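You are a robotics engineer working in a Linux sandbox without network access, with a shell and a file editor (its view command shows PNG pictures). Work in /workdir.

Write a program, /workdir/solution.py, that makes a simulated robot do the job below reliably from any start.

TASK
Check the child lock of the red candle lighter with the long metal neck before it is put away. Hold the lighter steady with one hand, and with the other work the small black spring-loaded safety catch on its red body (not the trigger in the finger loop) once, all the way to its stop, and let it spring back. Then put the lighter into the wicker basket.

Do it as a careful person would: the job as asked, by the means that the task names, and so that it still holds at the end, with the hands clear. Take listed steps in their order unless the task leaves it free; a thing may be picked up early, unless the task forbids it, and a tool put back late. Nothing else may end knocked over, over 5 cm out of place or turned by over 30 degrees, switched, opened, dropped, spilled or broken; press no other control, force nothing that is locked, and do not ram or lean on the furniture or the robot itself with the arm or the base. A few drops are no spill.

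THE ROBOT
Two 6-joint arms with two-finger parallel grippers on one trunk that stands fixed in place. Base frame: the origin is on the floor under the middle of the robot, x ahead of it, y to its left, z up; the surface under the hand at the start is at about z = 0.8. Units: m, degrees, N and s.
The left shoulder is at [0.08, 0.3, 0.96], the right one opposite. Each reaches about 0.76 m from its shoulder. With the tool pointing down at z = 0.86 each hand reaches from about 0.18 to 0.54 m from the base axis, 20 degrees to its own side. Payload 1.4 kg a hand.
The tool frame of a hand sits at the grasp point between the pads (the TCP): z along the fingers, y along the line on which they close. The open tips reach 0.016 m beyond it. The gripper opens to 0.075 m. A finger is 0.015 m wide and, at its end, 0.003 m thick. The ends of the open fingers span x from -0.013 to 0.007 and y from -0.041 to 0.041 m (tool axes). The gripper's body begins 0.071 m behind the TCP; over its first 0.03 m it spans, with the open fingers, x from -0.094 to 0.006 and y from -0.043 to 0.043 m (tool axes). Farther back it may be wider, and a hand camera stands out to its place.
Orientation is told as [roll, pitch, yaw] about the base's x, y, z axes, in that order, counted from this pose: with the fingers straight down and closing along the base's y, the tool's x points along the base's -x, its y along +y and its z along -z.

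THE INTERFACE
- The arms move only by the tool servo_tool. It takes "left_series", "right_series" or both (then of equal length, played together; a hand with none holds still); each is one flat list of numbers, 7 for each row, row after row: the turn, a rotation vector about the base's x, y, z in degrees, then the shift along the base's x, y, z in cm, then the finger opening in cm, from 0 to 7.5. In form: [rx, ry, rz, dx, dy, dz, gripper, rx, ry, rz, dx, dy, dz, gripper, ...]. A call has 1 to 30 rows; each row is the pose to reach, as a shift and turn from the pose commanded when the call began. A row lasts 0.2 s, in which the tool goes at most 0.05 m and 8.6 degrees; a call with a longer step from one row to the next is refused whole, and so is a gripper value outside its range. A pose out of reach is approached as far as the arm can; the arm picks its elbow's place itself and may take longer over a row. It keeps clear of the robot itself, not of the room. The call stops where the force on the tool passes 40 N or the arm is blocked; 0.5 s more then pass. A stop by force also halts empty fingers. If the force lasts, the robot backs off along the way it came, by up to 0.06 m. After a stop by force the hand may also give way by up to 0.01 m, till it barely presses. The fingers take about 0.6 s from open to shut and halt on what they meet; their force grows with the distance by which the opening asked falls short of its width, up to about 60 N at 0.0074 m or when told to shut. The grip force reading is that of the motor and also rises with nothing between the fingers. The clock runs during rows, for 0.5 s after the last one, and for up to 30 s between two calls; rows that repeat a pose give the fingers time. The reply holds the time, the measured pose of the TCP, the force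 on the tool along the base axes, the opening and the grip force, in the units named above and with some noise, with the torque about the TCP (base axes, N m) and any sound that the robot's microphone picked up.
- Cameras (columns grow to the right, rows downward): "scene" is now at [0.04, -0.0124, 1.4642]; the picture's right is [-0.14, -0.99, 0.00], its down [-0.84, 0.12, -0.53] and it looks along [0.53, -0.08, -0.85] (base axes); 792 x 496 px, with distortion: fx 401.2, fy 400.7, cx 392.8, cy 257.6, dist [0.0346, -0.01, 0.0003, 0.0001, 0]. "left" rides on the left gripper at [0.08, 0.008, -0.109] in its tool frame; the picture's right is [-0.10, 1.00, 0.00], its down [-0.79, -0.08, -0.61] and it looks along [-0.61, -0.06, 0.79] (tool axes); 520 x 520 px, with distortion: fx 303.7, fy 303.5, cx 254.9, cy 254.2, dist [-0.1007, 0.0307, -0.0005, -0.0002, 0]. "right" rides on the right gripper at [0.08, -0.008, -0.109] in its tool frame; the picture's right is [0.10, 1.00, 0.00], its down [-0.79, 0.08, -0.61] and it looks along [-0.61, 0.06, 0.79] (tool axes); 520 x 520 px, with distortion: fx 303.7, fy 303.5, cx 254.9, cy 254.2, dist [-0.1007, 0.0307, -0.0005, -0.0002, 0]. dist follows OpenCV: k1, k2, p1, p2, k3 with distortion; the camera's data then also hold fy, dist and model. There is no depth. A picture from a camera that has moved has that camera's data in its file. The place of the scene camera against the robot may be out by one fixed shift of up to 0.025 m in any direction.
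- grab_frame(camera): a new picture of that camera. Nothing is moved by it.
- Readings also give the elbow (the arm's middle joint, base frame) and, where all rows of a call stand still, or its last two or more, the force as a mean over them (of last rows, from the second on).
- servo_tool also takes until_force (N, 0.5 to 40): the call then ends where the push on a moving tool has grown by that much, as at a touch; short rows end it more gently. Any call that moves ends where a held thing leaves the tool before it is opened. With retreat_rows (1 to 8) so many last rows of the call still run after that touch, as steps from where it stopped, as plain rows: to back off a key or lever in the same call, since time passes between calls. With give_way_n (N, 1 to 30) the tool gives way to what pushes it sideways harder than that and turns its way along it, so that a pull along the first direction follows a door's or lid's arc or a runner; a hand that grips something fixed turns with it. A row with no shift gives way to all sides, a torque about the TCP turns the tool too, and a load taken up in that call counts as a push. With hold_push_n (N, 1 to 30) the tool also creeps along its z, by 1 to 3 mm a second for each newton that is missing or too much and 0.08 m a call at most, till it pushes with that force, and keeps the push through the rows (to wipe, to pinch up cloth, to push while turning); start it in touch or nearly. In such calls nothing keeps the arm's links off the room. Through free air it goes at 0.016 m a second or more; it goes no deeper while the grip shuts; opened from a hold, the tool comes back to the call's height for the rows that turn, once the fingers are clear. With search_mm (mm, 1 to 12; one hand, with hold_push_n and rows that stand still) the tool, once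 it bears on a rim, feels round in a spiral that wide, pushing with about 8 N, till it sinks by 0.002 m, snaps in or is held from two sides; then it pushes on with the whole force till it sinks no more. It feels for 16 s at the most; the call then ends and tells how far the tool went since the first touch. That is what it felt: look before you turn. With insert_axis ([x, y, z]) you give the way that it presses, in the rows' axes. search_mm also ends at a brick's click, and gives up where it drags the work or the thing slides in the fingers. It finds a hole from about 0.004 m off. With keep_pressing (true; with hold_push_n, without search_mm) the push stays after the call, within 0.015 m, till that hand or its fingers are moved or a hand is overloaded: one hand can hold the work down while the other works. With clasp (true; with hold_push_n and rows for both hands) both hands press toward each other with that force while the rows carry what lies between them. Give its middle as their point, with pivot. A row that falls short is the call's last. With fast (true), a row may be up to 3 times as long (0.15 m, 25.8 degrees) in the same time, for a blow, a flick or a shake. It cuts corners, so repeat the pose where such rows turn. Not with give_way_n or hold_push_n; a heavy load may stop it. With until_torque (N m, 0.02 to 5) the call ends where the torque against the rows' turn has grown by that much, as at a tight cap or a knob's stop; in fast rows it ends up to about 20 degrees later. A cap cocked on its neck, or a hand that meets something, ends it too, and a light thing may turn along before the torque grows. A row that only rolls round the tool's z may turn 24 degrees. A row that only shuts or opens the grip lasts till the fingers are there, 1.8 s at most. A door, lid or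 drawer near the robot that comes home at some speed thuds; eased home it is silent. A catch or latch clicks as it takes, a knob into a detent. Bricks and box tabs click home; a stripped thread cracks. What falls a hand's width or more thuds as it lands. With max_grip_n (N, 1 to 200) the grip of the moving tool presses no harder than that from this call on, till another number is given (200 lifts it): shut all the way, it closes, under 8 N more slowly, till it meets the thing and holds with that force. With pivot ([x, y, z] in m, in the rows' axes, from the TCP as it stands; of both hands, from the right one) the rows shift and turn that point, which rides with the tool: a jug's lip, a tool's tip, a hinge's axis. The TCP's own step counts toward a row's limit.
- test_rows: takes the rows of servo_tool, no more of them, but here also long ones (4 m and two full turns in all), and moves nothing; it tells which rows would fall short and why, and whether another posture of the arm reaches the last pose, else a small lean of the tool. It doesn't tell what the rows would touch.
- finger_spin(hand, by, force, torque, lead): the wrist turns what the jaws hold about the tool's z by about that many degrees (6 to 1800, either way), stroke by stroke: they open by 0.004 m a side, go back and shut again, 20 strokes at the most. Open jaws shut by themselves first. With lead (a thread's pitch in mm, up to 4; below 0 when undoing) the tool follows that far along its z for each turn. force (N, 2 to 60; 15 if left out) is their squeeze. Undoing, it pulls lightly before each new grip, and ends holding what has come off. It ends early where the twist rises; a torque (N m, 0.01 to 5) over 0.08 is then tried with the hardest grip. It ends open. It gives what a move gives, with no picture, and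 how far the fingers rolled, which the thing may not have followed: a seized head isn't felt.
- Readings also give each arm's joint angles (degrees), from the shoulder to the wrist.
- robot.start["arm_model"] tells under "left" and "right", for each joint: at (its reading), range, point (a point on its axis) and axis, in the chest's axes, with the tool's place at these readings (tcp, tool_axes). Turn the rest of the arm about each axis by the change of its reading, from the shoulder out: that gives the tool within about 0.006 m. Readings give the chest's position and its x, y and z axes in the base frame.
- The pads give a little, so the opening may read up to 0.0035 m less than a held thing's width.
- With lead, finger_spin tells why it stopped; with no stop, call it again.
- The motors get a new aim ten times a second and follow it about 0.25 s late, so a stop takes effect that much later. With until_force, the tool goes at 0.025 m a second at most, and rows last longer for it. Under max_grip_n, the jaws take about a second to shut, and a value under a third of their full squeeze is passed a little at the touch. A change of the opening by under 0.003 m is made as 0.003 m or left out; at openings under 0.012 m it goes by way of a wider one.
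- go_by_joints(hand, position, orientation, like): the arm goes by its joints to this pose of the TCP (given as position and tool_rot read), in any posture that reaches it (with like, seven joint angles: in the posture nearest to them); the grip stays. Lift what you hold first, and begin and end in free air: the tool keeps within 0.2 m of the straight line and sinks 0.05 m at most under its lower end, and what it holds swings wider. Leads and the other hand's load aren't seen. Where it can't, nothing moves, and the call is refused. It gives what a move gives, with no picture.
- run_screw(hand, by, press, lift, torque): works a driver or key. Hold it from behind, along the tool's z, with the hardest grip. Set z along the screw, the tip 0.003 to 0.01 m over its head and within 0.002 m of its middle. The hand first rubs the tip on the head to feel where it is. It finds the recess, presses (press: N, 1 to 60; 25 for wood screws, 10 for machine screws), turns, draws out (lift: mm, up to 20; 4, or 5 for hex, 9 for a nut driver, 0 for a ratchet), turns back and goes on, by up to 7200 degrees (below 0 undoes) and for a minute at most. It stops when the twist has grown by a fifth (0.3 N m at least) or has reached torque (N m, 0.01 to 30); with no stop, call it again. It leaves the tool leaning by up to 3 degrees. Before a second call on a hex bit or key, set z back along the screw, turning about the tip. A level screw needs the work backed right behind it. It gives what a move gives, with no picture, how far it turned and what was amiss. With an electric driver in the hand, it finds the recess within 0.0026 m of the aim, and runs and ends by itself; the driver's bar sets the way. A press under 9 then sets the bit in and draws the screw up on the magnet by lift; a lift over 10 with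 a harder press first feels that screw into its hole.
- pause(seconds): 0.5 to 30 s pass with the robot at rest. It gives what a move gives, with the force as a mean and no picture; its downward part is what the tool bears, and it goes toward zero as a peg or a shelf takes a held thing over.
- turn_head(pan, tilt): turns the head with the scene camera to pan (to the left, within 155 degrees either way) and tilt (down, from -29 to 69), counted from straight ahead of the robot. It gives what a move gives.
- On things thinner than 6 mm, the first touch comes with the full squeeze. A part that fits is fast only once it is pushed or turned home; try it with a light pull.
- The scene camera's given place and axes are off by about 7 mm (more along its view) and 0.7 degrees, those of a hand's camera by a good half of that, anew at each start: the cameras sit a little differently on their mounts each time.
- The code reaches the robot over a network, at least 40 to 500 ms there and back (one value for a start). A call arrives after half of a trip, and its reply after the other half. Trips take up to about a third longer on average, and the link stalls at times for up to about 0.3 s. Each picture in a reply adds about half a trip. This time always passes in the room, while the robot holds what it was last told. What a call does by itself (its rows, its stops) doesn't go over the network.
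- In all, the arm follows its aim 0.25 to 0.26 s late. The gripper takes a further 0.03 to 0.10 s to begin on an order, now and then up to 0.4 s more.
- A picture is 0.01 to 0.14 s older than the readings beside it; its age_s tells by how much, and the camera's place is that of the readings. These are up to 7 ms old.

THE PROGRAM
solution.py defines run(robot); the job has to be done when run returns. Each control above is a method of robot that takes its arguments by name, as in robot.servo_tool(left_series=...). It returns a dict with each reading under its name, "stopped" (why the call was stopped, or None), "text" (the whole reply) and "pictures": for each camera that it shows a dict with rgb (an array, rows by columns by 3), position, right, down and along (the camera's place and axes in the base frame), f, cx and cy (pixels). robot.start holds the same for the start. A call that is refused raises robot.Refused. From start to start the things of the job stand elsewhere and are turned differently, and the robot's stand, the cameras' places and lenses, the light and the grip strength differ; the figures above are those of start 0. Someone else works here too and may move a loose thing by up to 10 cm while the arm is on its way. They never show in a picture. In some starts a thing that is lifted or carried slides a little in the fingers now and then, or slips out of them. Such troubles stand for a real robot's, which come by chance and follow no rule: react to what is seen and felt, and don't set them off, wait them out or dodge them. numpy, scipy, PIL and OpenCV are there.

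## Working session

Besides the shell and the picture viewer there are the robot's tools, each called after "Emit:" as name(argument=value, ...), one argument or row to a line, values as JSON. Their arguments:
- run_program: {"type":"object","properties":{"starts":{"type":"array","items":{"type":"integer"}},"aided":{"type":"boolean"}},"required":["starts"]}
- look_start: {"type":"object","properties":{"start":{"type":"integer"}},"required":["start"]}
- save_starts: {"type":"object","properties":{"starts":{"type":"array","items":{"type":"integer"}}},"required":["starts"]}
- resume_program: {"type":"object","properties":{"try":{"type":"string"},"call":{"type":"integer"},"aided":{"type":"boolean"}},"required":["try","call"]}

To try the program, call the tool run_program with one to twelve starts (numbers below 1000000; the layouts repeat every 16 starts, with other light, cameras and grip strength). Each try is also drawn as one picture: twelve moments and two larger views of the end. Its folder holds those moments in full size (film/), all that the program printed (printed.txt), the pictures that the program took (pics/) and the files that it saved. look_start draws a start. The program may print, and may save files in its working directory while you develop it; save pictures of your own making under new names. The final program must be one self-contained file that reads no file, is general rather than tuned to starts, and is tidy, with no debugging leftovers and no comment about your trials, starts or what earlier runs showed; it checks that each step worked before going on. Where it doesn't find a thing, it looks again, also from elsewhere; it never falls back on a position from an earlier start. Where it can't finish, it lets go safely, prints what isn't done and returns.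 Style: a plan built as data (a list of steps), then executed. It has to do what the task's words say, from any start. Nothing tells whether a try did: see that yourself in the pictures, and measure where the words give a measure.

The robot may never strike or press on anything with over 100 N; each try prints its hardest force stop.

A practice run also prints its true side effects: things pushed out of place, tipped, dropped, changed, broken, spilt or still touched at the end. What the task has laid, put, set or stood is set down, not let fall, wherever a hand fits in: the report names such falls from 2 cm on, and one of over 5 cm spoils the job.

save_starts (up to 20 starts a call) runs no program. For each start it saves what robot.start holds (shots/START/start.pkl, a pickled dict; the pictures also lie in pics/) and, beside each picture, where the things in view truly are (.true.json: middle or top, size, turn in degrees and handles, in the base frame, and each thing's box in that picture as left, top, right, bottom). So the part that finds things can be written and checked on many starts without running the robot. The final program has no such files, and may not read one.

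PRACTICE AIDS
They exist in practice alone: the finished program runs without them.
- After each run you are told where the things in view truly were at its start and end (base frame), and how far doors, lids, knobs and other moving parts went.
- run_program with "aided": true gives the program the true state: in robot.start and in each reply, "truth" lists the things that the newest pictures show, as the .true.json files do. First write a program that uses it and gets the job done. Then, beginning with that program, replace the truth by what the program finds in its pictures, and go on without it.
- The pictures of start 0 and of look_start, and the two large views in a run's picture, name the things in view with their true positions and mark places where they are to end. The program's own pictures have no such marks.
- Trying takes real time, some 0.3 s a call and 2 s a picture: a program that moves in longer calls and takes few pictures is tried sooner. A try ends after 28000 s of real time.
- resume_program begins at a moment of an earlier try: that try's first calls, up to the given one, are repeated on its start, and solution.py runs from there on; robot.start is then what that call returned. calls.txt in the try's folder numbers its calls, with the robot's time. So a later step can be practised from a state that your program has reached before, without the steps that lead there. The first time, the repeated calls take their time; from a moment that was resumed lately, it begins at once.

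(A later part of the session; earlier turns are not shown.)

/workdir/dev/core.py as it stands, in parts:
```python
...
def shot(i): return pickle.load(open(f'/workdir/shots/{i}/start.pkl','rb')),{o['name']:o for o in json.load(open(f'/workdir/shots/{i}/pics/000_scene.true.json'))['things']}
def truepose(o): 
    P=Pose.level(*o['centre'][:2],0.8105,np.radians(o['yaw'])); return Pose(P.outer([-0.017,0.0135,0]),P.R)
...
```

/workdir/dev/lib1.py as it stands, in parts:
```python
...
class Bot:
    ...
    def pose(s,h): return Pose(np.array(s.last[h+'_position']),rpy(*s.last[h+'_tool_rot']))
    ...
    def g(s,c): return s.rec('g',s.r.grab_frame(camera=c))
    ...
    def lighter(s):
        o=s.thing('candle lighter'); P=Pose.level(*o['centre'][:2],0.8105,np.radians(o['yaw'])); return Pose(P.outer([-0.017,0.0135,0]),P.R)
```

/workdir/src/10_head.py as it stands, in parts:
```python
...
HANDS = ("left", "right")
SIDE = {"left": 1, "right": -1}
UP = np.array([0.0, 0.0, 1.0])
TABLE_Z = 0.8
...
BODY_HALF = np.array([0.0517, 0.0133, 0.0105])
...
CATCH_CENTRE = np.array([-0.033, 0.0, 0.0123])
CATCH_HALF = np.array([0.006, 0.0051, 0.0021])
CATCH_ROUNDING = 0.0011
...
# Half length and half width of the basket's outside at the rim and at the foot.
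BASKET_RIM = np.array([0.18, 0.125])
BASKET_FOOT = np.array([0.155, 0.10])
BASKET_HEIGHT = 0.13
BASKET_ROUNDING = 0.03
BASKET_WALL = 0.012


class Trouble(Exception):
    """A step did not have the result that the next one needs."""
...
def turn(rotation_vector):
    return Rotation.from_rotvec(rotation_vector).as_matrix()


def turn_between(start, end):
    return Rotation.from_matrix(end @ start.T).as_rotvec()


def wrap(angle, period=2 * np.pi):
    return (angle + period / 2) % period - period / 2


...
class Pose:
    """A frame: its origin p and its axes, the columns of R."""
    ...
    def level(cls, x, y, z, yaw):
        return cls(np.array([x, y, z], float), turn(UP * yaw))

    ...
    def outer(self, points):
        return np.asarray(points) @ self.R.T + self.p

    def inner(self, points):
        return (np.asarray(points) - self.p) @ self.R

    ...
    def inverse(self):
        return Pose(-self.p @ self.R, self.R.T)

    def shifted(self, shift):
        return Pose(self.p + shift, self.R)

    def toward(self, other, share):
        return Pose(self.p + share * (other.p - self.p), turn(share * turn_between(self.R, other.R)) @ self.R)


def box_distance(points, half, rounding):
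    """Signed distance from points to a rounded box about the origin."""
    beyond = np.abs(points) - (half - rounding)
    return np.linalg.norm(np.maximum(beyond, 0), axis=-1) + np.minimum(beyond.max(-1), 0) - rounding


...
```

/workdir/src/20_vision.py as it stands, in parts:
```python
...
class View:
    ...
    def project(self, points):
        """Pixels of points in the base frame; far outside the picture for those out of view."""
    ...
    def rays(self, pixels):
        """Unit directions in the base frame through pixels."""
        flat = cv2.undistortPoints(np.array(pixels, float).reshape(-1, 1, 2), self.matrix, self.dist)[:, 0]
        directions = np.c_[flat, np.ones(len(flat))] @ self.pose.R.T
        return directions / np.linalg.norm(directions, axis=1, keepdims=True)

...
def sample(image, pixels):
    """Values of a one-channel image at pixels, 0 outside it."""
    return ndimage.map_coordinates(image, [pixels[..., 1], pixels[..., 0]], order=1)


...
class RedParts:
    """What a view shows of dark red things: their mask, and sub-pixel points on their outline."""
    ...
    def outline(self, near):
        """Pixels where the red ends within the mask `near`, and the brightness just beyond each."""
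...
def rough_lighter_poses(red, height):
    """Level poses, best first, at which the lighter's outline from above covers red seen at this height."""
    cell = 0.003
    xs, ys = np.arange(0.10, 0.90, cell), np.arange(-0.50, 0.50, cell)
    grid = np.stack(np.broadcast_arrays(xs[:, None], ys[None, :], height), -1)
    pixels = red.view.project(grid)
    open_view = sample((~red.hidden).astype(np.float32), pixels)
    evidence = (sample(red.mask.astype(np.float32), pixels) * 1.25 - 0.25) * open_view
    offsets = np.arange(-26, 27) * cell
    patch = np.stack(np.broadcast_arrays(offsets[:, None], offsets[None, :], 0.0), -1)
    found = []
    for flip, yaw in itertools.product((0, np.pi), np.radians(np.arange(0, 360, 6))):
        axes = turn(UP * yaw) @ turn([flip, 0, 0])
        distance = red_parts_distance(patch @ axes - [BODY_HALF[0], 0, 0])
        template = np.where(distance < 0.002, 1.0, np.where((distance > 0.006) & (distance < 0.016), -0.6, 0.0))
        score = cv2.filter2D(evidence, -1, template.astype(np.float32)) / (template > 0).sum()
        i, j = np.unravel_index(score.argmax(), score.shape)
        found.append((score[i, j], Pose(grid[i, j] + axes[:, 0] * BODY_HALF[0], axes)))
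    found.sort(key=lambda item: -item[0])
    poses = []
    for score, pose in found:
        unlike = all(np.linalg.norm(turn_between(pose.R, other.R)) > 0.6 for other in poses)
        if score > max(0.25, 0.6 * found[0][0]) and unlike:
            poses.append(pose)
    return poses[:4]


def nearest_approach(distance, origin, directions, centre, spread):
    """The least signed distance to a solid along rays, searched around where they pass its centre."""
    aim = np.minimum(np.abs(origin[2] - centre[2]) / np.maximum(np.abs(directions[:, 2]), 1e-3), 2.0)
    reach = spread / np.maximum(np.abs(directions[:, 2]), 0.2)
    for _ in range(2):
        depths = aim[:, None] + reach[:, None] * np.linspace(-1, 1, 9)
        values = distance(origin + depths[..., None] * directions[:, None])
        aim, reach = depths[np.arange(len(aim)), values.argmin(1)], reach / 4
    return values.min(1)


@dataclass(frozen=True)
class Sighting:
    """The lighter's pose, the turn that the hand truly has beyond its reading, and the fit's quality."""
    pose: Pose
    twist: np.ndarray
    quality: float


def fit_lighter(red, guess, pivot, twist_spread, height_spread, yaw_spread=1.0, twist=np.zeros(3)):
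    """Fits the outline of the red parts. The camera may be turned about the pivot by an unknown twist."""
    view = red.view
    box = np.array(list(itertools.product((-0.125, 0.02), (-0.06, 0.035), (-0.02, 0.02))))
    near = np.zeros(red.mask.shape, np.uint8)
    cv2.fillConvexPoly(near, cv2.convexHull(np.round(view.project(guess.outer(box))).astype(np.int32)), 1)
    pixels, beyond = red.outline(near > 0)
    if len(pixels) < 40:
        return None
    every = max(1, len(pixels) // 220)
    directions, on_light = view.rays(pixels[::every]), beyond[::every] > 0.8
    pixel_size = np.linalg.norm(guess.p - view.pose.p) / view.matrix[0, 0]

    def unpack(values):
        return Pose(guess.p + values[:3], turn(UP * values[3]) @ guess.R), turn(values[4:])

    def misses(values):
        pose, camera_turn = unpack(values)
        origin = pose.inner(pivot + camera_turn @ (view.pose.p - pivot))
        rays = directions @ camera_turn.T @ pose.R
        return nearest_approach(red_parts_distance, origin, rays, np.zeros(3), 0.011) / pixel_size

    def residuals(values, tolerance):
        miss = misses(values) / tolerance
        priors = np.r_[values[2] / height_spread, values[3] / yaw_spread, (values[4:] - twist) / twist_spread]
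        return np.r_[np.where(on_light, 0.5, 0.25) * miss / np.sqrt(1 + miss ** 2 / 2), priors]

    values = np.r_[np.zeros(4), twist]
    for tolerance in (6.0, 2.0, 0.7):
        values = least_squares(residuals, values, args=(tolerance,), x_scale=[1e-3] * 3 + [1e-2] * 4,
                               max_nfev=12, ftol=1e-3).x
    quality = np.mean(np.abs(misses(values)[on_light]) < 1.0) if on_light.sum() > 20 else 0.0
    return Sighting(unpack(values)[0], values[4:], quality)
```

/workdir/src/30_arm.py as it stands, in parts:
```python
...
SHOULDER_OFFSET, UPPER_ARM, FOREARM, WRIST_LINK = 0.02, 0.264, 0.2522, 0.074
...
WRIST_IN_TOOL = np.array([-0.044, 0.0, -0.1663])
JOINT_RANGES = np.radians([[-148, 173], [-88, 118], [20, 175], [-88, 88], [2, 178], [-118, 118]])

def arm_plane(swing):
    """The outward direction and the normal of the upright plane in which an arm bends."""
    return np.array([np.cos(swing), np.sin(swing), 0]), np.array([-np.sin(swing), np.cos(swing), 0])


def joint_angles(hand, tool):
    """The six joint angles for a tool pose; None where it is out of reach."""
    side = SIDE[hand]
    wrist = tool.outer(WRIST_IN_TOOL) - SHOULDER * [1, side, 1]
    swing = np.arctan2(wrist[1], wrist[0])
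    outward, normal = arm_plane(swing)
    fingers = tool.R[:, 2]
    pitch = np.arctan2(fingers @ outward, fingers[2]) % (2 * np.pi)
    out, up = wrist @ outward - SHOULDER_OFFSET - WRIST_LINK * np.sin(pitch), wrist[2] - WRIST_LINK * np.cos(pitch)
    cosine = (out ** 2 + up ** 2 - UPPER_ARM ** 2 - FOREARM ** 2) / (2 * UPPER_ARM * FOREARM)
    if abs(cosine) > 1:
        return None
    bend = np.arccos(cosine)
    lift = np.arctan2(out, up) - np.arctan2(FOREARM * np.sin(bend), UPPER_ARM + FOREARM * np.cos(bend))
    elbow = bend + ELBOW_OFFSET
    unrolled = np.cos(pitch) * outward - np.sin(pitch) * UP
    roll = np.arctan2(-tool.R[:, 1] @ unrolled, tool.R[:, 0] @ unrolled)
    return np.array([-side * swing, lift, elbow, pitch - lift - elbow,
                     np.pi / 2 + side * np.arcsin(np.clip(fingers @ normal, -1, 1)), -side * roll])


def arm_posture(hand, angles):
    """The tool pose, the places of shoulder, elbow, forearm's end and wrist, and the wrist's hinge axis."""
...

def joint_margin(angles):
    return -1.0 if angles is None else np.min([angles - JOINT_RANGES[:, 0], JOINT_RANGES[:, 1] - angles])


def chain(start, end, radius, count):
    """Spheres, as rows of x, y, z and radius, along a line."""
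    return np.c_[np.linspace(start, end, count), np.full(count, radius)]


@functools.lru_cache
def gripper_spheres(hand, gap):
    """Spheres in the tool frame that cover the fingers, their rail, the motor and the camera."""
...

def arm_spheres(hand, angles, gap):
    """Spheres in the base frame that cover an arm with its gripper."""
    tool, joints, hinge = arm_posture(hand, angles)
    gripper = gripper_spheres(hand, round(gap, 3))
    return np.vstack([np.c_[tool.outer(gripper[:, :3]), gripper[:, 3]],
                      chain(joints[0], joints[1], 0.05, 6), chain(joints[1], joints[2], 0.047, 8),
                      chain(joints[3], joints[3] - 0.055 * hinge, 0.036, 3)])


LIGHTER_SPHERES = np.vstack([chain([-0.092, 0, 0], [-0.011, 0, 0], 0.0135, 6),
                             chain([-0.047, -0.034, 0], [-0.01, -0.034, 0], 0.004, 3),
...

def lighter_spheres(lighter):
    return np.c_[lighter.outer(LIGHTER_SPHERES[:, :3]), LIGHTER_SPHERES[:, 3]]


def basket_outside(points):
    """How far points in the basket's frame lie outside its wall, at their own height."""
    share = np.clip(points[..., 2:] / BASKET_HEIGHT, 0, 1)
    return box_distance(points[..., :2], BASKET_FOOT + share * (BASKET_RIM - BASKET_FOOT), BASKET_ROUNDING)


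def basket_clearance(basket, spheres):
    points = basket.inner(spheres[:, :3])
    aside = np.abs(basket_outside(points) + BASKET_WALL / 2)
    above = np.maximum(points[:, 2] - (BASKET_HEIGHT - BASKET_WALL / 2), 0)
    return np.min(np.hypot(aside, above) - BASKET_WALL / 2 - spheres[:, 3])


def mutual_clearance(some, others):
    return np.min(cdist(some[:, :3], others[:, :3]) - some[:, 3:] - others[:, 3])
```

```bash
cd /workdir && python - <<'EOF'
s=open('src/10_head.py').read()
s=s.replace("BASKET_RIM = np.array([0.18, 0.125])","BASKET_RIM = np.array([0.178, 0.122])").replace("BASKET_FOOT = np.array([0.155, 0.10])","BASKET_FOOT = np.array([0.163, 0.104])").replace("BASKET_ROUNDING = 0.03","BASKET_ROUNDING = 0.027")
s=s.replace("BASKET_WALL = 0.012\n","BASKET_WALL = 0.012\nBASKET_FLOOR = 0.008\n")
s=s.replace('''    def toward(self, other, share):''','''    def turned(self, rotation_vector, pivot):
        axes = turn(rotation_vector)
        return Pose(pivot + axes @ (self.p - pivot), axes @ self.R)

    def toward(self, other, share):''')
s+='''

def basket_outside(points):
    """How far points in the basket's frame lie outside its wall, at their own height."""
    share = np.clip(points[..., 2:] / BASKET_HEIGHT, 0, 1)
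    return box_distance(points[..., :2], BASKET_FOOT + share * (BASKET_RIM - BASKET_FOOT), BASKET_ROUNDING)
'''
open('src/10_head.py','w').write(s)

s=open('src/30_arm.py').read()
a=s.index('def basket_outside'); b=s.index('def basket_clearance'); s=s[:a]+s[b:]
s=s.replace('''    """The six joint angles for a tool pose; None where it is out of reach."""''','''    """The six joint angles for a tool pose, and about how far the tool may move before a joint is at its end."""''')
s=s.replace('''    if abs(cosine) > 1:
        return None
    bend = np.arccos(cosine)''','''    bend = np.arccos(np.clip(cosine, -1, 1))''')
s=s.replace('''    return np.array([-side * swing, lift, elbow, pitch - lift - elbow,
                     np.pi / 2 + side * np.arcsin(np.clip(fingers @ normal, -1, 1)), -side * roll])''','''    angles = np.array([-side * swing, lift, elbow, pitch - lift - elbow,
                       np.pi / 2 + side * np.arcsin(np.clip(fingers @ normal, -1, 1)), -side * roll])
    to_limit = np.min([angles - JOINT_RANGES[:, 0], JOINT_RANGES[:, 1] - angles])
    return angles, min(0.15 * to_limit, 1.5 * (UPPER_ARM + FOREARM - np.hypot(out, up)))''')
s=s.replace("[20, 175]","[2, 175]")
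a=s.index('def joint_margin'); b=s.index('def chain'); s=s[:a]+s[b:]
a=s.index('def arm_spheres'); b=s.index('LIGHTER_SPHERES =')
s=s[:a]+'''def arm_spheres(hand, tool, gap):
    """Spheres in the base frame that cover an arm with its gripper."""
    _, joints, hinge = arm_posture(hand, joint_angles(hand, tool)[0])
    return np.vstack([placed(gripper_spheres(hand, round(gap, 3)), tool),
                      chain(joints[0], joints[1], 0.05, 6), chain(joints[1], joints[2], 0.047, 8),
                      chain(joints[3], joints[3] - 0.055 * hinge, 0.036, 3)])


'''+s[b:]
a=s.index('def lighter_spheres'); b=s.index('def basket_clearance'); s=s[:a]+s[b:]
s=s.replace('''@functools.lru_cache''','''def placed(spheres, pose):
    return np.c_[pose.outer(spheres[:, :3]), spheres[:, 3]]


@functools.lru_cache''')
s=s.replace("return np.c_[np.linspace(start, end, count), np.full(count, radius)]","share = np.arange(count)[:, None] / (count - 1)\n    return np.hstack([np.add(start, share * np.subtract(end, start)), np.full_like(share, radius)])")
s=s.replace("return np.c_[pose.outer(spheres[:, :3]), spheres[:, 3]]","return np.hstack([pose.outer(spheres[:, :3]), spheres[:, 3:]])")
open('src/30_arm.py','w').write(s)
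EOF
cat > src/40_grasps.py <<'EOF'


# ---------------------------------------------------------------- grasps and ways

FINGERTIPS_MIDDLE = np.array([0.002, 0.0, 0.016])
NECK_OPENING = 0.04
RELEASE_OPENING = 0.028
PINCH_OPENING = 0.054
HOVER = 0.06


def fingertips_at(point, axes):
    return Pose(np.array(point) - axes @ FINGERTIPS_MIDDLE, axes)


def neck_grasp(along, facing, pitch, roll=0.0):
    """Fingers astride the neck with their tips on the table, in the frame of the lighter as it lies.

    The camera is on the side of the neck's tip for facing 1, on the side of the body for -1.
    """
    axes = turn([roll, 0, 0]) @ turn([0, pitch, 0]) @ np.diag([facing, -facing, -1.0])
    return fingertips_at([along, 0, -BODY_HALF[2]], axes)


def catch_grasp(facing):
    """One fingertip on the body behind the catch, the other just over the neck in front of the body."""
    axes = turn([0, -np.radians(8.5), 0]) @ np.array([[0, facing, 0], [facing, 0, 0], [0, 0, -1.0]])
    return fingertips_at([-0.02, 0, 0.009], axes)


def lying_frame(lighter):
    """The frame with the lighter's origin and heading whose z is up, whichever side the lighter lies on."""
    return Pose.level(*lighter.p, lighter.yaw)


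def optimise(slacks, spreads, wanted):
    """Values, small against their spreads, that bring all slacks up to the wanted one: cost, values, least slack."""
    def residuals(values):
        return np.r_[np.maximum(wanted - slacks(values), 0) / 0.005, values / spreads]

    fit = least_squares(residuals, np.zeros(len(spreads)), x_scale=spreads, max_nfev=25, ftol=1e-3)
    return fit.cost, fit.x, slacks(fit.x).min()
EOF
cat > dev/p2.py <<'EOF'
exec(open('/workdir/dev/core.py').read())
L=Pose.level(0.33,0,0.8105,np.pi/2)
for gx in (0.07,0.08,0.09,0.1,0.11):
    print(gx,[round(1000*mutual_clearance(arm_spheres('left',L@neck_grasp(gx,1,np.radians(p)),0.008),arm_spheres('right',L@catch_grasp(1),0.054))) for p in (10,15,20,25,30)])
for i in range(16):
    st,Tr=shot(i); b=Tr['wicker basket']; B=Pose.level(*b['centre'][:2],0.8,np.radians(b['yaw'])); L=truepose(Tr['candle lighter'])
    H,P=('left','right') if np.sin(L.yaw)>0 else ('right','left'); TH=L@neck_grasp(0.1,1,np.radians(22)); TP=L@catch_grasp(SIDE[H])
    SH,SP=arm_spheres(H,TH,0.04),arm_spheres(P,TP,0.054)
    print(i,H,round(np.degrees(L.yaw)),'joint',round(joint_angles(H,TH)[1]*1000),round(joint_angles(P,TP)[1]*1000),'basket',round(basket_clearance(B,SH)*1000),round(basket_clearance(B,SP)*1000),'mutual',round(mutual_clearance(SH,SP)*1000),np.degrees(joint_angles(H,TH)[0]).round(),np.degrees(joint_angles(P,TP)[0]).round())
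t=time.time()
for k in range(1000): basket_clearance(B,arm_spheres(H,TH,0.04))
print(time.time()-t,'ms')
EOF
python dev/p2.py
```

```text
0.07 [-17, -23, -17, -7, 3]
0.08 [-17, -15, -7, 3, 13]
0.09 [-11, -6, 3, 12, 22]
0.1 [-2, 4, 13, 22, 32]
0.11 [7, 14, 23, 32, 42]
0 left 101 joint 112 92 basket 173 109 mutual 17 [ 30.  11. 132.  22.  73. -47.] [43. 42. 80. 53. 83. 32.]
1 right -115 joint 126 -15 basket 130 30 mutual 17 [ 21.  15. 127.  22.  75. -42.] [41. 78. 14. 86. 82. 17.]
2 left 104 joint 146 96 basket 65 -16 mutual 17 [ 39.  21. 119.  22.  77. -35.] [33. 38. 88. 51. 82. 19.]
3 left 94 joint 146 123 basket 107 46 mutual 17 [ 47.  21. 119.  22.  76. -37.] [ 32.  23. 112.  41.  83.  28.]
4 right -153 joint 90 6 basket 144 13 mutual 17 [ 46.   5. 141.  14.  97.  18.] [ 47.  70.  28.  84.  82. -16.]
5 left 91 joint 142 91 basket 27 -19 mutual 17 [ 32.  32. 102.  34.  72. -55.] [30. 42. 81. 53. 83. 29.]
6 left 76 joint 130 125 basket 70 64 mutual 17 [ 40.  35.  96.  38.  70. -62.] [ 26.  24. 111.  40.  84.  41.]
7 right -68 joint 116 135 basket 74 96 mutual 17 [ 46.  41.  86.  44.  70. -65.] [ 21.  15. 123.  36.  84.  44.]
8 left 49 joint -2 66 basket 26 77 mutual 17 [  14.   32.  102.   57.   70. -119.] [52. 42. 81. 49. 90. 93.]
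9 right -98 joint 162 111 basket 70 6 mutual 17 [ 46.  29. 107.  26.  77. -34.] [ 25.  29. 103.  46.  82.  17.]
10 left 104 joint 161 95 basket 102 21 mutual 17 [ 40.  25. 113.  24.  77. -34.] [30. 38. 88. 52. 82. 16.]
11 right -90 joint 125 122 basket 137 98 mutual 17 [ 40.  15. 127.  23.  73. -48.] [ 40.  26. 107.  41.  83.  40.]
12 right -77 joint 115 106 basket 51 54 mutual 17 [ 32.  39.  89.  44.  69. -70.] [28. 37. 90. 48. 84. 41.]
13 right -109 joint 116 85 basket 130 39 mutual 17 [ 34.  13. 131.  19.  77. -35.] [40. 44. 77. 56. 82. 21.]
14 left 101 joint 122 121 basket 66 -1 mutual 17 [ 49.  15. 128.  18.  79. -28.] [ 37.  23. 111.  42.  82.  26.]
15 left 69 joint 141 108 basket 97 91 mutual 17 [ 49.  19. 121.  29.  71. -60.] [ 43.   6. 134.  32.  86.  64.]
0.14452266693115234 ms
```

```bash
cd /workdir && python - <<'EOF'
s=open('src/20_vision.py').read()
a=s.index('@dataclass(frozen=True)\nclass Sighting')
s=s[:a]+'''@dataclass(frozen=True)
class Sighting:
    """The lighter's pose, the turn that the camera truly has beyond its reading, and the fit's quality."""
    pose: Pose
    twist: np.ndarray
    quality: float


def fit_lighter(red, guess, spreads, pivot, twist=np.zeros(3)):
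    """Fits the outline of the red parts. The camera is truly turned about the pivot by about `twist`.

    The spreads tell how far the guess's height, its yaw and the twist may be off.
    """
    view = red.view
    box = np.array(list(itertools.product((-0.125, 0.02), (-0.06, 0.035), (-0.02, 0.02))))
    corners = view.project(guess.turned(-twist, pivot).outer(box))
    near = np.zeros(red.mask.shape, np.uint8)
    cv2.fillConvexPoly(near, cv2.convexHull(np.round(corners).astype(np.int32)), 1)
    pixels, beyond = red.outline(near > 0)
    if len(pixels) < 40:
        return Sighting(guess, twist, 0.0)
    every = max(1, len(pixels) // 220)
    directions, on_light = view.rays(pixels[::every]), beyond[::every] > 0.8
    pixel_size = np.linalg.norm(guess.p - view.pose.p) / view.matrix[0, 0]

    def pose_of(values):
        return Pose(guess.p + values[:3], turn(UP * values[3]) @ guess.R)

    def misses(values):
        seen = pose_of(values).turned(-values[4:], pivot)
        return nearest_approach(red_parts_distance, seen.inner(view.pose.p), directions @ seen.R) / pixel_size

    def residuals(values, tolerance):
        miss = misses(values) / tolerance
        priors = np.r_[values[2] / spreads[0], values[3] / spreads[1], (values[4:] - twist) / spreads[2]]
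        return np.r_[np.where(on_light, 0.5, 0.25) * miss / np.sqrt(1 + miss ** 2 / 2), priors]

    values = np.r_[np.zeros(4), twist]
    for tolerance in (6.0, 2.0, 0.7):
        values = least_squares(residuals, values, args=(tolerance,), x_scale=[1e-3] * 3 + [1e-2] * 4,
                               max_nfev=12, ftol=1e-3).x
    quality = np.mean(np.abs(misses(values)[on_light]) < 1.0) if on_light.sum() > 20 else 0.0
    return Sighting(pose_of(values), values[4:], quality)


def find_lighter(view, height):
    """The pose of the lighter that lies at this height anywhere in a view from afar, or None."""
    red = RedParts(view)
    sightings = [fit_lighter(red, guess, (0.001, 1.0, 0.001), view.pose.p) for guess in rough_lighter_poses(red, height)]
    best = max(sightings, key=lambda sighting: sighting.quality, default=None)
    return best.pose if best and best.quality > 0.6 else None


def catch_travel(red, lighter):
    """How far the catch's front edge stands ahead of its place of rest, or None where it doesn't show."""
    rest, top = CATCH_CENTRE[0] + CATCH_HALF[0], CATCH_CENTRE[2] + CATCH_HALF[2] - CATCH_ROUNDING / 2
    along = np.arange(-0.009, rest - 0.005, -0.0002)
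    points = np.stack(np.broadcast_arrays(along[:, None], np.linspace(-0.003, 0.003, 5), top), -1)
    profile = sample(red.strength, red.view.project(lighter.outer(points))).mean(1)
    level = profile[:20].max() / 2
    dark = np.nonzero((profile < level) & (np.arange(len(along)) > profile[:20].argmax()))[0]
    return along[dark[0]] - rest if level > 0.04 and len(dark) else None
'''
a=s.index('def nearest_approach'); b=s.index('@dataclass(frozen=True)\nclass Sighting')
s=s[:a]+'''def nearest_approach(distance, origin, directions):
    """The least signed distance to a flat solid about the plane z = 0 along each ray from the origin."""
    steepness = np.abs(directions[:, 2])
    aim = np.minimum(abs(origin[2]) / np.maximum(steepness, 1e-3), 2.0)
    reach = BODY_HALF[2] / np.maximum(steepness, 0.2)
    for _ in range(2):
        depths = aim[:, None] + reach[:, None] * np.linspace(-1, 1, 9)
        values = distance(origin + depths[..., None] * directions[:, None])
        aim, reach = depths[np.arange(len(aim)), values.argmin(1)], reach / 4
    return values.min(1)


'''+s[b:]
s=s.replace('''    """Level poses, best first, at which the lighter's outline from above covers red seen at this height."""''','''    """Level poses, best first, at which the lighter's outline from above covers the red seen at this height."""''')
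open('src/20_vision.py','w').write(s)
EOF
cat >> src/40_grasps.py <<'EOF'


@dataclass(frozen=True)
class Room:
    """What a hand has to keep clear of: its joints' ends, the basket and the other arm."""
    hand: str
    twist: np.ndarray
    basket: Pose
    other_arm: np.ndarray = None

    def slacks(self, tool, gap, load=None):
        """The distances left at a tool pose; `load` is the pose of the held lighter in the tool's frame."""
        spheres = arm_spheres(self.hand, tool, gap)
        slacks = [joint_angles(self.hand, tool.turned(-self.twist, tool.p))[1], basket_clearance(self.basket, spheres)]
        if load is not None:
            slacks.append(basket_clearance(self.basket, placed(LIGHTER_SPHERES, tool @ load)) + 0.005)
        if self.other_arm is not None:
            slacks.append(mutual_clearance(spheres, self.other_arm))
        return np.array(slacks)


def steps_between(start, end):
    return max(1, int(np.ceil(max(np.linalg.norm(end.p - start.p) / 0.03,
                                  np.linalg.norm(turn_between(start.R, end.R)) / np.radians(6)))))


def line(start, end, count=None):
    count = count or steps_between(start, end)
    return [start.toward(end, step / count) for step in range(1, count + 1)]


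def sweep(hand, start, end):
    """A straight way on which the tool turns the way round that the wrist allows."""
    first, last = joint_angles(hand, start)[0], joint_angles(hand, end)[0]
    marks = [Pose(start.p + share * (end.p - start.p), arm_posture(hand, first + share * (last - first))[0].R)
             for share in (0.0, 0.25, 0.5, 0.75, 1.0)]
    return [pose for before, after in zip(marks, marks[1:]) for pose in line(before, after)]


def find_way(room, start, end, gap, load=None):
    """Tool poses from start to end, by way of the lowest height that leaves enough room."""
    wanted = np.minimum(np.minimum(room.slacks(start, gap, load), room.slacks(end, gap, load)) - 0.004, 0.025)
    ways = []
    for height, drawn_in in itertools.product(TABLE_Z + np.array([0.08, 0.12, 0.16, 0.2, 0.24]), (0.0, 0.04)):
        up, over = (pose.shifted(max(height - pose.p[2], 0) * UP) for pose in (start, end))
        up, over = (pose.shifted([-drawn_in, 0, 0]) for pose in (up, over))
        way = line(start, up) + sweep(room.hand, up, over) + line(over, end)
        ways.append((min(np.min(room.slacks(pose, gap, load) - wanted) for pose in way), way))
        if ways[-1][0] >= 0:
            break
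    shortfall, way = max(ways, key=lambda item: item[0])
    if shortfall < -0.015:
        raise Trouble(f"the {room.hand} arm has no free way")
    return way


@dataclass(frozen=True)
class Check:
    """Who does what at the check of the catch, and where the lighter lies for it."""
    holder: str
    hold: Pose
    worker: str
    pinch: Pose
    lighter: Pose
    slack: float


def plan_check(rooms, lighter, may_move):
    """The best way for two hands to get at the lighter, where it lies or, if it may be moved, nearby."""
    plans = []
    for (holder, worker), facing in itertools.product(itertools.permutations(HANDS), (1, -1)):
        def arrange(values):
            shift = values[1:] if may_move else np.zeros(3)
            pose = lighter.turned(UP * shift[2], lighter.p).shifted([*shift[:2], 0])
            return Check(holder, neck_grasp(0.11, 1, np.radians(22), values[0]), worker, catch_grasp(facing), pose, 0)

        def slacks(values):
            check = arrange(values)
            hold, pinch = check.lighter @ check.hold, check.lighter @ check.pinch
            beside = replace(rooms[worker], other_arm=arm_spheres(holder, hold, 0.0))
            return np.r_[rooms[holder].slacks(hold, NECK_OPENING), beside.slacks(pinch, PINCH_OPENING),
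                         rooms[worker].slacks(pinch.shifted(HOVER * UP), PINCH_OPENING)]

        cost, values, slack = optimise(slacks, [0.05, 0.03, 0.03, 0.3][:4 if may_move else 1], 0.035)
        plans.append((cost, replace(arrange(values), slack=slack)))
    return min(plans, key=lambda plan: plan[0])[1]


def plan_shift(rooms, lighter, goal):
    """A hand, and its grasp of the neck, that can slide the lighter to the goal."""
    plans = []
    for hand, facing in itertools.product(HANDS, (1, -1)):
        def grasp_of(values):
            return neck_grasp(0.045 + 0.035 * np.tanh(values[0]), facing, values[1], values[2])

        def slacks(values):
            return np.concatenate([rooms[hand].slacks((pose @ grasp_of(values)).shifted(height * UP), NECK_OPENING)
                                   for pose in (lighter, goal) for height in (0, HOVER)])

        cost, values, slack = optimise(slacks, [1.0, 0.15, 0.08], 0.035)
        plans.append((cost + (facing < 0), slack, hand, grasp_of(values)))
    _, slack, hand, grasp = min(plans, key=lambda plan: plan[0])
    if slack < 0.003:
        raise Trouble("no hand can get at the lighter's neck")
    return hand, grasp


def delivery_poses(basket, load, resting, values):
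    """The tool's pose above the basket and the one at which the held lighter meets the basket's floor.

    `resting` is the turn in the basket's frame at which the lighter would lie flat along the basket.
    """
    along, across, yaw, roll, steepness = values
    axes = turn(UP * yaw) @ turn([roll, 0, 0]) @ resting
    lowest = np.min(LIGHTER_SPHERES[:, :3] @ axes[2] - LIGHTER_SPHERES[:, 3])
    down = basket @ Pose(np.array([along, across, BASKET_FLOOR - lowest]), axes) @ load.inverse()
    way_up = (0.3 + steepness) * UP - (0.7 - steepness) * down.R[:, 2]
    return down.shifted(way_up / way_up[2] * (BASKET_HEIGHT + 0.025)), down


def delivery_slacks(room, load, resting, values):
    above, down = delivery_poses(room.basket, load, resting, values)
    return np.concatenate([room.slacks(above.toward(down, share), RELEASE_OPENING, load)
                           for share in (0.0, 0.3, 0.5, 0.7, 1.0)])


DELIVERY_SPREADS = [0.05, 0.03, 0.3, 0.25, 0.3]


def plan_carry(rooms, lighter):
    """The hand, its grasp near the neck's root and the lighter's turn in the basket that leave the most room."""
    frame, plans = lying_frame(lighter), []
    for hand, facing, heading in itertools.product(HANDS, (1, -1), (0, np.pi)):
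        resting = turn(UP * heading) @ frame.R.T @ lighter.R

        def grasp_of(values):
            return neck_grasp(0.028 if facing > 0 else 0.017, facing, values[0], values[1])

        def slacks(values):
            tool = frame @ grasp_of(values)
            return np.r_[rooms[hand].slacks(tool, NECK_OPENING),
                         rooms[hand].slacks(tool.shifted(HOVER * UP), NECK_OPENING),
                         delivery_slacks(rooms[hand], tool.inverse() @ lighter, resting, values[2:])]

        cost, values, slack = optimise(slacks, [0.12, 0.06] + DELIVERY_SPREADS, 0.03)
        plans.append((cost, slack, hand, grasp_of(values), resting))
        DBG('carry', hand, facing, heading, 'cost %.1f slack %.0f' % (cost, slack * 1000), np.round(values, 3), level=2)  #D
    _, slack, hand, grasp, resting = min(plans, key=lambda plan: plan[0])
    if slack < -0.005:
        raise Trouble("no hand can take the lighter from where it lies to the basket's floor")
    return hand, grasp, resting


def plan_delivery(room, load, resting):
    """The tool's poses above the basket and on its floor for the lighter as it now sits in the fingers."""
    _, values, slack = optimise(lambda values: delivery_slacks(room, load, resting, values), DELIVERY_SPREADS, 0.03)
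    DBG('delivery slack %.0f' % (slack * 1000), np.round(values, 3))  #D
    if slack < -0.005:
        raise Trouble("the hand doesn't reach the basket's floor")
    return delivery_poses(room.basket, load, resting, values)
EOF
cat > src/15_dbg.py <<'EOF'
DBG_LEVEL = 1  #D
def DBG(*a, level=1):  #D
    if level <= DBG_LEVEL: print('   ', *a)  #D
EOF
cat > dev/p3.py <<'EOF'
exec(open('/workdir/dev/core.py').read())
DBG_LEVEL=int(sys.argv[1])
for i in map(int,sys.argv[2:]) if len(sys.argv)>2 else range(16):
    st,Tr=shot(i); b=Tr['wicker basket']; B=Pose.level(*b['centre'][:2],0.8,np.radians(b['yaw'])); L=truepose(Tr['candle lighter'])
    rooms={h:Room(h,np.zeros(3),B) for h in HANDS}
    t=time.time(); c=plan_check(rooms,L,False); s=f'{i} {c.holder} slack {c.slack*1000:.0f}'
    if c.slack<0.018:
        c=plan_check(rooms,L,True); h,g=plan_shift(rooms,L,c.lighter)
        s+=f' -> {c.holder} {c.slack*1000:.0f} move {((c.lighter.p-L.p)[:2]*1000).round()} {np.degrees(wrap(c.lighter.yaw-L.yaw)):.0f} by {h} x{g.p[0]*1000:.0f} z{g.R[:,2].round(2)} cam{g.R[0,0]:.0f}'
    t1=time.time(); L=c.lighter; h,g,rest=plan_carry(rooms,L); t2=time.time()
    print(s,'| carry',h,g.R[:,2].round(2),'cam%.0f'%g.R[0,0],'t %.1f %.1f'%(t1-t,t2-t1))
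    T=L@g; up,dn=plan_delivery(rooms[h],g.inverse(),rest); w=find_way(rooms[h],T,up,0.008,g.inverse()); print('       way',len(w),'max z %.3f'%max(p.p[2] for p in w),'slack',np.min([rooms[h].slacks(p,0.008,g.inverse()) for p in w],0).round(3),np.degrees(joint_angles(h,T)[0]).round(),np.degrees(joint_angles(h,dn)[0]).round())
EOF
python dev/p3.py 1
```

```text
0 left slack 27 | carry left [ 0.2  -0.01 -0.98] cam1 t 0.1 2.1
    delivery slack 14 [ 0.026 -0.026 -0.115 -0.717  0.273]
       way 35 max z 0.993 slack [0.027 0.033 0.037] [ 49.  44.  84.  61.  96. -30.] [18. 71. 40. 27. 86. 99.]
1 right slack -40 -> right 27 move [-26.  21.] 15 by right x43 z[ 0.  0. -1.] cam1 | carry right [-0.34  0.   -0.94] cam1 t 0.4 2.0
    delivery slack -16 [-0.045  0.006 -0.705 -0.544 -0.091]Traceback (most recent call last):
  File "/workdir/dev/p3.py", line 12, in <module>
    T=L@g; up,dn=plan_delivery(rooms[h],g.inverse(),rest); w=find_way(rooms[h],T,up,0.008,g.inverse()); print('       way',len(w),'max z %.3f'%max(p.p[2] for p in w),'slack',np.min([rooms[h].slacks(p,0.008,g.inverse()) for p in w],0).round(3),np.degrees(joint_angles(h,T)[0]).round(),np.degrees(joint_angles(h,dn)[0]).round())
                 ~~~~~~~~~~~~~^^^^^^^^^^^^^^^^^^^^^^^^^^^
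  File "/workdir/src/40_grasps.py", line 201, in plan_delivery
    raise Trouble("the hand doesn't reach the basket's floor")
Trouble: the hand doesn't reach the basket's floor
```

```bash
cd /workdir && python - <<'EOF'
s=open('src/40_grasps.py').read()
a=s.index('def optimise'); b=s.index('@dataclass(frozen=True)\nclass Room')
s=s[:a]+'''def optimise(slacks, spreads, wanted, starts=None):
    """Values, small against their spreads, that bring all slacks up to the wanted one: cost, values, least slack."""
    def residuals(values):
        return np.r_[np.maximum(wanted - slacks(values), 0) / 0.005, values / spreads]

    start = min(starts or [np.zeros(len(spreads))], key=lambda values: np.linalg.norm(residuals(values)))
    fit = least_squares(residuals, start, x_scale=spreads, max_nfev=30, ftol=1e-3)
    return fit.cost, fit.x, slacks(fit.x).min()


'''+s[b:]
s=s.replace('''DELIVERY_SPREADS = [0.05, 0.03, 0.3, 0.25, 0.3]
''','''DELIVERY_SPREADS = [0.05, 0.03, 0.3, 0.25, 0.3]
DELIVERY_STARTS = [np.array([along, 0.05 * roll, 0, roll, 0.2])
                   for along in (-0.02, 0.02) for roll in (-0.7, -0.5, -0.25, 0, 0.25, 0.5, 0.7)]
''')
s=s.replace('''        cost, values, slack = optimise(slacks, [0.12, 0.06] + DELIVERY_SPREADS, 0.03)
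''','''        starts = [np.r_[0, 0, start] for start in DELIVERY_STARTS]
        cost, values, slack = optimise(slacks, [0.12, 0.06] + DELIVERY_SPREADS, 0.03, starts)
''')
s=s.replace('''    _, values, slack = optimise(lambda values: delivery_slacks(room, load, resting, values), DELIVERY_SPREADS, 0.03)
''','''    slacks = functools.partial(delivery_slacks, room, load, resting)
    _, values, slack = optimise(slacks, DELIVERY_SPREADS, 0.03, DELIVERY_STARTS)
''')
open('src/40_grasps.py','w').write(s)
EOF
python dev/p3.py 2 1; python dev/p3.py 1
```

```text
    carry left 1 0 cost 220.8 slack -11 [-0.199 -0.136  0.113 -0.02  -0.42  -0.493  0.225]
    carry left 1 3.141592653589793 cost 86.9 slack -8 [-0.432 -0.068  0.022 -0.022 -0.035 -0.833  0.372]
    carry left -1 0 cost 46.3 slack 4 [-0.011  0.098 -0.001 -0.028 -0.297 -0.915  0.327]
    carry left -1 3.141592653589793 cost 231.6 slack -15 [-0.598 -0.163  0.083 -0.017 -0.317 -0.856 -0.08 ]
    carry right 1 0 cost 19.9 slack 11 [-0.162 -0.011 -0.027 -0.04   0.178 -0.771  0.357]
    carry right 1 3.141592653589793 cost 31.9 slack 7 [ 0.245 -0.006  0.012 -0.018  0.162 -0.727  0.264]
    carry right -1 0 cost 268.2 slack -18 [ 0.221 -0.103 -0.134 -0.057  0.482 -0.584  0.357]
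    carry right -1 3.141592653589793 cost 85.7 slack -8 [ 0.535 -0.141  0.027 -0.019 -0.072 -0.765  0.342]
1 right slack -40 -> right 27 move [-26.  21.] 15 by right x43 z[ 0.  0. -1.] cam1 | carry right [ 0.16 -0.01 -0.99] cam1 t 0.4 1.8
    delivery slack 11 [-0.027 -0.04   0.175 -0.77   0.354]
       way 35 max z 0.980 slack [0.028 0.018 0.021] [ 42.  46.  80.  62.  95. -38.] [19. 75. 38. 22. 87. 96.]
0 left slack 27 | carry left [ 0.03  0.   -1.  ] cam1 t 0.1 1.9
    delivery slack 13 [ 0.029 -0.033 -0.182 -0.736  0.266]
       way 33 max z 0.994 slack [0.03  0.026 0.027] [ 46.  37.  95.  50.  91. -33.] [20. 71. 40. 27. 95. 97.]
1 right slack -40 -> right 27 move [-26.  21.] 15 by right x43 z[ 0.  0. -1.] cam1 | carry right [ 0.16 -0.01 -0.99] cam1 t 0.4 1.9
    delivery slack 11 [-0.027 -0.04   0.175 -0.77   0.354]
       way 35 max z 0.980 slack [0.028 0.018 0.021] [ 42.  46.  80.  62.  95. -38.] [19. 75. 38. 22. 87. 96.]
2 left slack -16 -> left 27 move [-38.   0.] -13 by left x43 z[ 0.  0. -1.] cam1 | carry right [-0.06  0.02 -1.  ] cam-1 t 0.4 1.8
    delivery slack 29 [ 0.011  0.002  0.128 -0.319  0.102]
       way 38 max z 0.983 slack [0.024 0.022 0.024] [ 52.  42.  85.  56.  91. -39.] [ 25.  55.  62.  43.  93. 106.]
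3 left slack 27 | carry right [-0.01  0.   -1.  ] cam-1 t 0.1 2.0
    delivery slack 29 [ 0.012 -0.018  0.059 -0.352  0.15 ]
       way 39 max z 0.984 slack [0.025 0.031 0.029] [ 51.  32. 103.  46.  90. -43.] [ 20.  54.  64.  43.  95. 106.]
4 left slack 13 -> left 27 move [-15.   1.] -8 by left x43 z[ 0.  0. -1.] cam1 | carry right [ 0.01 -0.01 -1.  ] cam1 t 0.3 2.0
    delivery slack 29 [0.014 0.003 0.022 0.343 0.032]
       way 26 max z 0.982 slack [0.029 0.028 0.027] [40. 34. 99. 47. 89. 21.] [ 20.  56.  60.  45.  95. 106.]
5 left slack -19 -> left 27 move [-62.  14.] -26 by left x41 z[-0.   -0.05 -1.  ] cam1 | carry left [-0.03 -0.03 -1.  ] cam-1 t 0.4 1.7
    delivery slack 29 [-0.01  -0.011 -0.19  -0.422  0.039]
       way 14 max z 0.981 slack [0.029 0.026 0.03 ] [ 41.  35.  98.  45.  89. 106.] [ 26.  62.  51.  42.  96. 106.]
6 left slack 27 | carry right [-0.06  0.02 -1.  ] cam-1 t 0.0 1.8
    delivery slack 29 [ 0.012 -0.01   0.033 -0.398 -0.111]
       way 34 max z 0.985 slack [0.029 0.028 0.028] [ 43.  40.  89.  54.  91. -33.] [ 21.  64.  46.  46.  93. 104.]
7 right slack 27 | carry left [-0.13 -0.03 -0.99] cam-1 t 0.1 2.0
    delivery slack 27 [-0.012 -0.022 -0.128 -0.55   0.119]
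       way 34 max z 0.981 slack [0.029 0.022 0.022] [ 40.  36.  97.  54.  92. -28.] [ 25.  68.  45.  34.  92. 105.]
8 left slack -4 -> left 27 move [-2. -9.] 15 by left x43 z[ 0.  0. -1.] cam1 | carry left [-0.07 -0.02 -1.  ] cam-1 t 0.3 2.1
    delivery slack 29 [-0.012 -0.011 -0.061 -0.409 -0.062]
       way 18 max z 0.981 slack [0.03  0.027 0.029] [ 22.  22. 119.  38.  86.  87.] [ 25.  65.  46.  45.  94. 106.]
9 right slack 6 -> right 27 move [-28.  -1.] -2 by right x47 z[-0.03  0.   -1.  ] cam1 | carry right [-0.02 -0.01 -1.  ] cam1 t 0.4 2.0
    delivery slack 29 [ 0.024  0.002  0.116  0.33  -0.043]Traceback (most recent call last):
  File "/workdir/dev/p3.py", line 12, in <module>
    T=L@g; up,dn=plan_delivery(rooms[h],g.inverse(),rest); w=find_way(rooms[h],T,up,0.008,g.inverse()); print('       way',len(w),'max z %.3f'%max(p.p[2] for p in w),'slack',np.min([rooms[h].slacks(p,0.008,g.inverse()) for p in w],0).round(3),np.degrees(joint_angles(h,T)[0]).round(),np.degrees(joint_angles(h,dn)[0]).round())
                                                             ~~~~~~~~^^^^^^^^^^^^^^^^^^^^^^^^^^^^^^^^^
  File "/workdir/src/40_grasps.py", line 96, in find_way
    raise Trouble(f"the {room.hand} arm has no free way")
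Trouble: the right arm has no free way
```

```bash
cd /workdir && cat > dev/p4.py <<'EOF'
exec(open('/workdir/dev/core.py').read())
i=9
st,Tr=shot(i); b=Tr['wicker basket']; B=Pose.level(*b['centre'][:2],0.8,np.radians(b['yaw'])); L=truepose(Tr['candle lighter'])
rooms={h:Room(h,np.zeros(3),B) for h in HANDS}
c=plan_check(rooms,L,True); L=c.lighter; h,g,rest=plan_carry(rooms,L); T=L@g; up,dn=plan_delivery(rooms[h],g.inverse(),rest)
u=T.shifted(UP*(1.0-T.p[2])); o=up.shifted(UP*(1.0-up.p[2]))
for p in (line(T,u)+sweep(h,u,o)+line(o,up))[::2]: print(p.p.round(3),np.degrees(joint_angles(h,p)[0]).round(),rooms[h].slacks(p,0.008,g.inverse()).round(3))
EOF
python dev/p4.py
```

```text
    delivery slack 29 [ 0.024  0.002  0.116  0.33  -0.043]
[0.313 0.075 0.842] [ 58.  56.  54.  70.  89. -22.] [0.047 0.081 0.133]
[0.313 0.075 0.895] [ 58.  56.  42.  82.  89. -22.] [0.017 0.087 0.125]
[0.313 0.075 0.947] [ 58.  64.  14. 101.  89. -22.] [-0.035  0.114  0.12 ]
[0.313 0.075 1.   ] [ 58.  59.  14. 106.  89. -22.] [-0.048  0.142  0.136]
[0.328 0.067 1.   ] [ 55.  59.  14. 105.  89. -14.] [-0.045  0.128  0.109]
[0.344 0.059 1.   ] [ 52.  59.  14. 104.  90.  -5.] [-0.044  0.114  0.082]
[0.36 0.05 1.  ] [ 49.  59.  14. 103.  90.   4.] [-0.042  0.101  0.066]
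[0.375 0.042 1.   ] [ 47.  59.  14. 102.  91.  12.] [-0.04   0.089  0.064]
[0.391 0.034 1.   ] [ 44.  58.  14. 101.  91.  21.] [-0.036  0.078  0.063]
[0.407 0.026 1.   ] [41. 58. 14. 99. 92. 30.] [-0.033  0.069  0.062]
[0.422 0.018 1.   ] [39. 58. 14. 98. 92. 39.] [-0.029  0.061  0.061]
[0.438 0.009 1.   ] [36. 58. 14. 97. 93. 48.] [-0.024  0.056  0.063]
[0.454 0.001 1.   ] [34. 58. 14. 96. 93. 57.] [-0.021  0.053  0.065]
[ 0.469 -0.007  1.   ] [32. 58. 14. 95. 94. 67.] [-0.018  0.053  0.063]
[ 0.485 -0.015  1.   ] [31. 58. 14. 94. 95. 77.] [-0.015  0.057  0.06 ]
[ 0.501 -0.023  1.   ] [29. 52. 25. 87. 95. 87.] [0.004 0.065 0.057]
[ 0.516 -0.031  1.   ] [28. 49. 32. 82. 96. 97.] [0.01  0.075 0.066]
[ 0.532 -0.04   1.   ] [ 27.  47.  36.  79.  97. 107.] [0.014 0.087 0.075]
```

```bash
cd /workdir && python - <<'EOF'
s=open('src/40_grasps.py').read()
a=s.index('def sweep'); b=s.index('@dataclass(frozen=True)\nclass Check')
s=s[:a]+'''def sweep(hand, start, end):
    """The way on which all joints turn evenly."""
    first, last = joint_angles(hand, start)[0], joint_angles(hand, end)[0]
    marks = [start] + [arm_posture(hand, first + share * (last - first))[0] for share in (0.25, 0.5, 0.75)] + [end]
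    return [pose for before, after in zip(marks, marks[1:]) for pose in line(before, after)]


def within_reach(hand, tool):
    """The tool pose, with the fingers leaning outward as far as the arm needs to reach it with ease."""
    _, normal = arm_plane(-SIDE[hand] * joint_angles(hand, tool)[0][0])
    leaning = [tool.turned(-normal * lean, tool.p) for lean in np.radians(np.arange(0, 45, 4))]
    return max(leaning, key=lambda pose: min(joint_angles(hand, pose)[1], 0.03))


def find_way(room, start, end, gap, load=None):
    """Tool poses from start to end, by way of the lowest height that leaves enough room."""
    def slacks(tool):
        lowest = tool.p[2] if load is None else placed(LIGHTER_SPHERES, tool @ load)[:, 2].min()
        return np.r_[room.slacks(tool, gap, load), lowest - TABLE_Z]

    wanted = np.minimum(np.minimum(slacks(start), slacks(end)) - 0.004, 0.025)
    ways = []
    for height, drawn_in in itertools.product((0.08, 0.12, 0.16, 0.2, 0.24), (0.0, 0.04)):
        up, over = (within_reach(room.hand, pose.shifted([-drawn_in, 0, max(TABLE_Z + height - pose.p[2], 0)]))
                    for pose in (start, end))
        way = line(start, up) + sweep(room.hand, up, over) + line(over, end)
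        ways.append((min(np.min(slacks(pose) - wanted) for pose in way), way))
        if ways[-1][0] >= 0:
            break
    spare, way = max(ways, key=lambda item: item[0])
    if spare < -0.015:
        raise Trouble(f"the {room.hand} arm has no free way")
    return way


'''+s[b:]
open('src/40_grasps.py','w').write(s)
EOF
python dev/p3.py 1 | grep -v "^    delivery slack 2[789]"
```

```text
0 left slack 27 | carry left [ 0.03  0.   -1.  ] cam1 t 0.1 1.8
    delivery slack 13 [ 0.029 -0.033 -0.182 -0.736  0.266]
       way 35 max z 0.994 slack [0.03  0.03  0.032] [ 46.  37.  95.  50.  91. -33.] [20. 71. 40. 27. 95. 97.]
1 right slack -40 -> right 27 move [-26.  21.] 15 by right x43 z[ 0.  0. -1.] cam1 | carry right [ 0.16 -0.01 -0.99] cam1 t 0.4 1.8
    delivery slack 11 [-0.027 -0.04   0.175 -0.77   0.354]
       way 37 max z 1.000 slack [0.029 0.037 0.04 ] [ 42.  46.  80.  62.  95. -38.] [19. 75. 38. 22. 87. 96.]
2 left slack -16 -> left 27 move [-38.   0.] -13 by left x43 z[ 0.  0. -1.] cam1 | carry right [-0.06  0.02 -1.  ] cam-1 t 0.4 1.6
       way 40 max z 1.000 slack [0.029 0.047 0.043] [ 52.  42.  85.  56.  91. -39.] [ 25.  55.  62.  43.  93. 106.]
3 left slack 27 | carry right [-0.01  0.   -1.  ] cam-1 t 0.1 1.9
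       way 44 max z 1.040 slack [0.029 0.074 0.062] [ 51.  32. 103.  46.  90. -43.] [ 20.  54.  64.  43.  95. 106.]
4 left slack 13 -> left 27 move [-15.   1.] -8 by left x43 z[ 0.  0. -1.] cam1 | carry right [ 0.01 -0.01 -1.  ] cam1 t 0.3 1.9
       way 28 max z 1.000 slack [0.029 0.05  0.04 ] [40. 34. 99. 47. 89. 21.] [ 20.  56.  60.  45.  95. 106.]
5 left slack -19 -> left 27 move [-62.  14.] -26 by left x41 z[-0.   -0.05 -1.  ] cam1 | carry left [-0.03 -0.03 -1.  ] cam-1 t 0.4 1.7
       way 16 max z 1.001 slack [0.029 0.051 0.058] [ 41.  35.  98.  45.  89. 106.] [ 26.  62.  51.  42.  96. 106.]
6 left slack 27 | carry right [-0.06  0.02 -1.  ] cam-1 t 0.0 1.8
       way 35 max z 0.985 slack [0.029 0.031 0.032] [ 43.  40.  89.  54.  91. -33.] [ 21.  64.  46.  46.  93. 104.]
7 right slack 27 | carry left [-0.13 -0.03 -0.99] cam-1 t 0.1 2.0
       way 36 max z 1.000 slack [0.034 0.042 0.032] [ 40.  36.  97.  54.  92. -28.] [ 25.  68.  45.  34.  92. 105.]
8 left slack -4 -> left 27 move [-2. -9.] 15 by left x43 z[ 0.  0. -1.] cam1 | carry left [-0.07 -0.02 -1.  ] cam-1 t 0.3 2.1
       way 20 max z 1.000 slack [0.03  0.049 0.053] [ 22.  22. 119.  38.  86.  87.] [ 25.  65.  46.  45.  94. 106.]
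9 right slack 6 -> right 27 move [-28.  -1.] -2 by right x47 z[-0.03  0.   -1.  ] cam1 | carry right [-0.02 -0.01 -1.  ] cam1 t 0.4 1.9
       way 36 max z 1.000 slack [0.029 0.047 0.056] [ 58.  57.  58.  65.  89. -22.] [ 25.  57.  59.  46.  97. 105.]
10 left slack 21 | carry right [-0.01  0.01 -1.  ] cam-1 t 0.0 2.2
       way 43 max z 0.987 slack [0.025 0.028 0.028] [ 47.  42.  86.  53.  90. -57.] [ 19.  60.  55.  39.  97. 106.]
11 right slack 27 | carry right [-0.13  0.02 -0.99] cam1 t 0.1 2.3
       way 18 max z 0.987 slack [0.03  0.027 0.031] [ 54.  32. 101.  40.  87. -36.] [ 26.  64.  45.  43.  94. -68.]
12 right slack 27 | carry right [-0.02  0.   -1.  ] cam1 t 0.1 1.9
       way 40 max z 1.000 slack [0.03  0.04  0.042] [ 48.  57.  58.  65.  89. -55.] [ 13.  65.  46.  43.  96. 100.]
13 right slack 27 | carry right [ 0.09 -0.03 -1.  ] cam1 t 0.0 1.6
       way 36 max z 1.000 slack [0.029 0.043 0.046] [ 46.  46.  80.  60.  91. -25.] [ 23.  66.  45.  41.  93. 106.]
14 left slack -1 -> left 27 move [-34.  -2.] -3 by left x43 z[ 0.  0. -1.] cam1 | carry left [-0.16  0.02 -0.99] cam1 t 0.4 2.1
       way 27 max z 0.987 slack [0.029 0.026 0.029] [ 61.  33.  99.  39.  85. -21.] [26. 64. 45. 44. 78. 50.]
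15 left slack 27 | carry left [ 0.04  0.02 -1.  ] cam1 t 0.1 1.7
       way 40 max z 1.000 slack [0.029 0.045 0.051] [ 68.  41.  88.  54.  91. -43.] [ 31.  55.  63.  41.  94. 106.]
```

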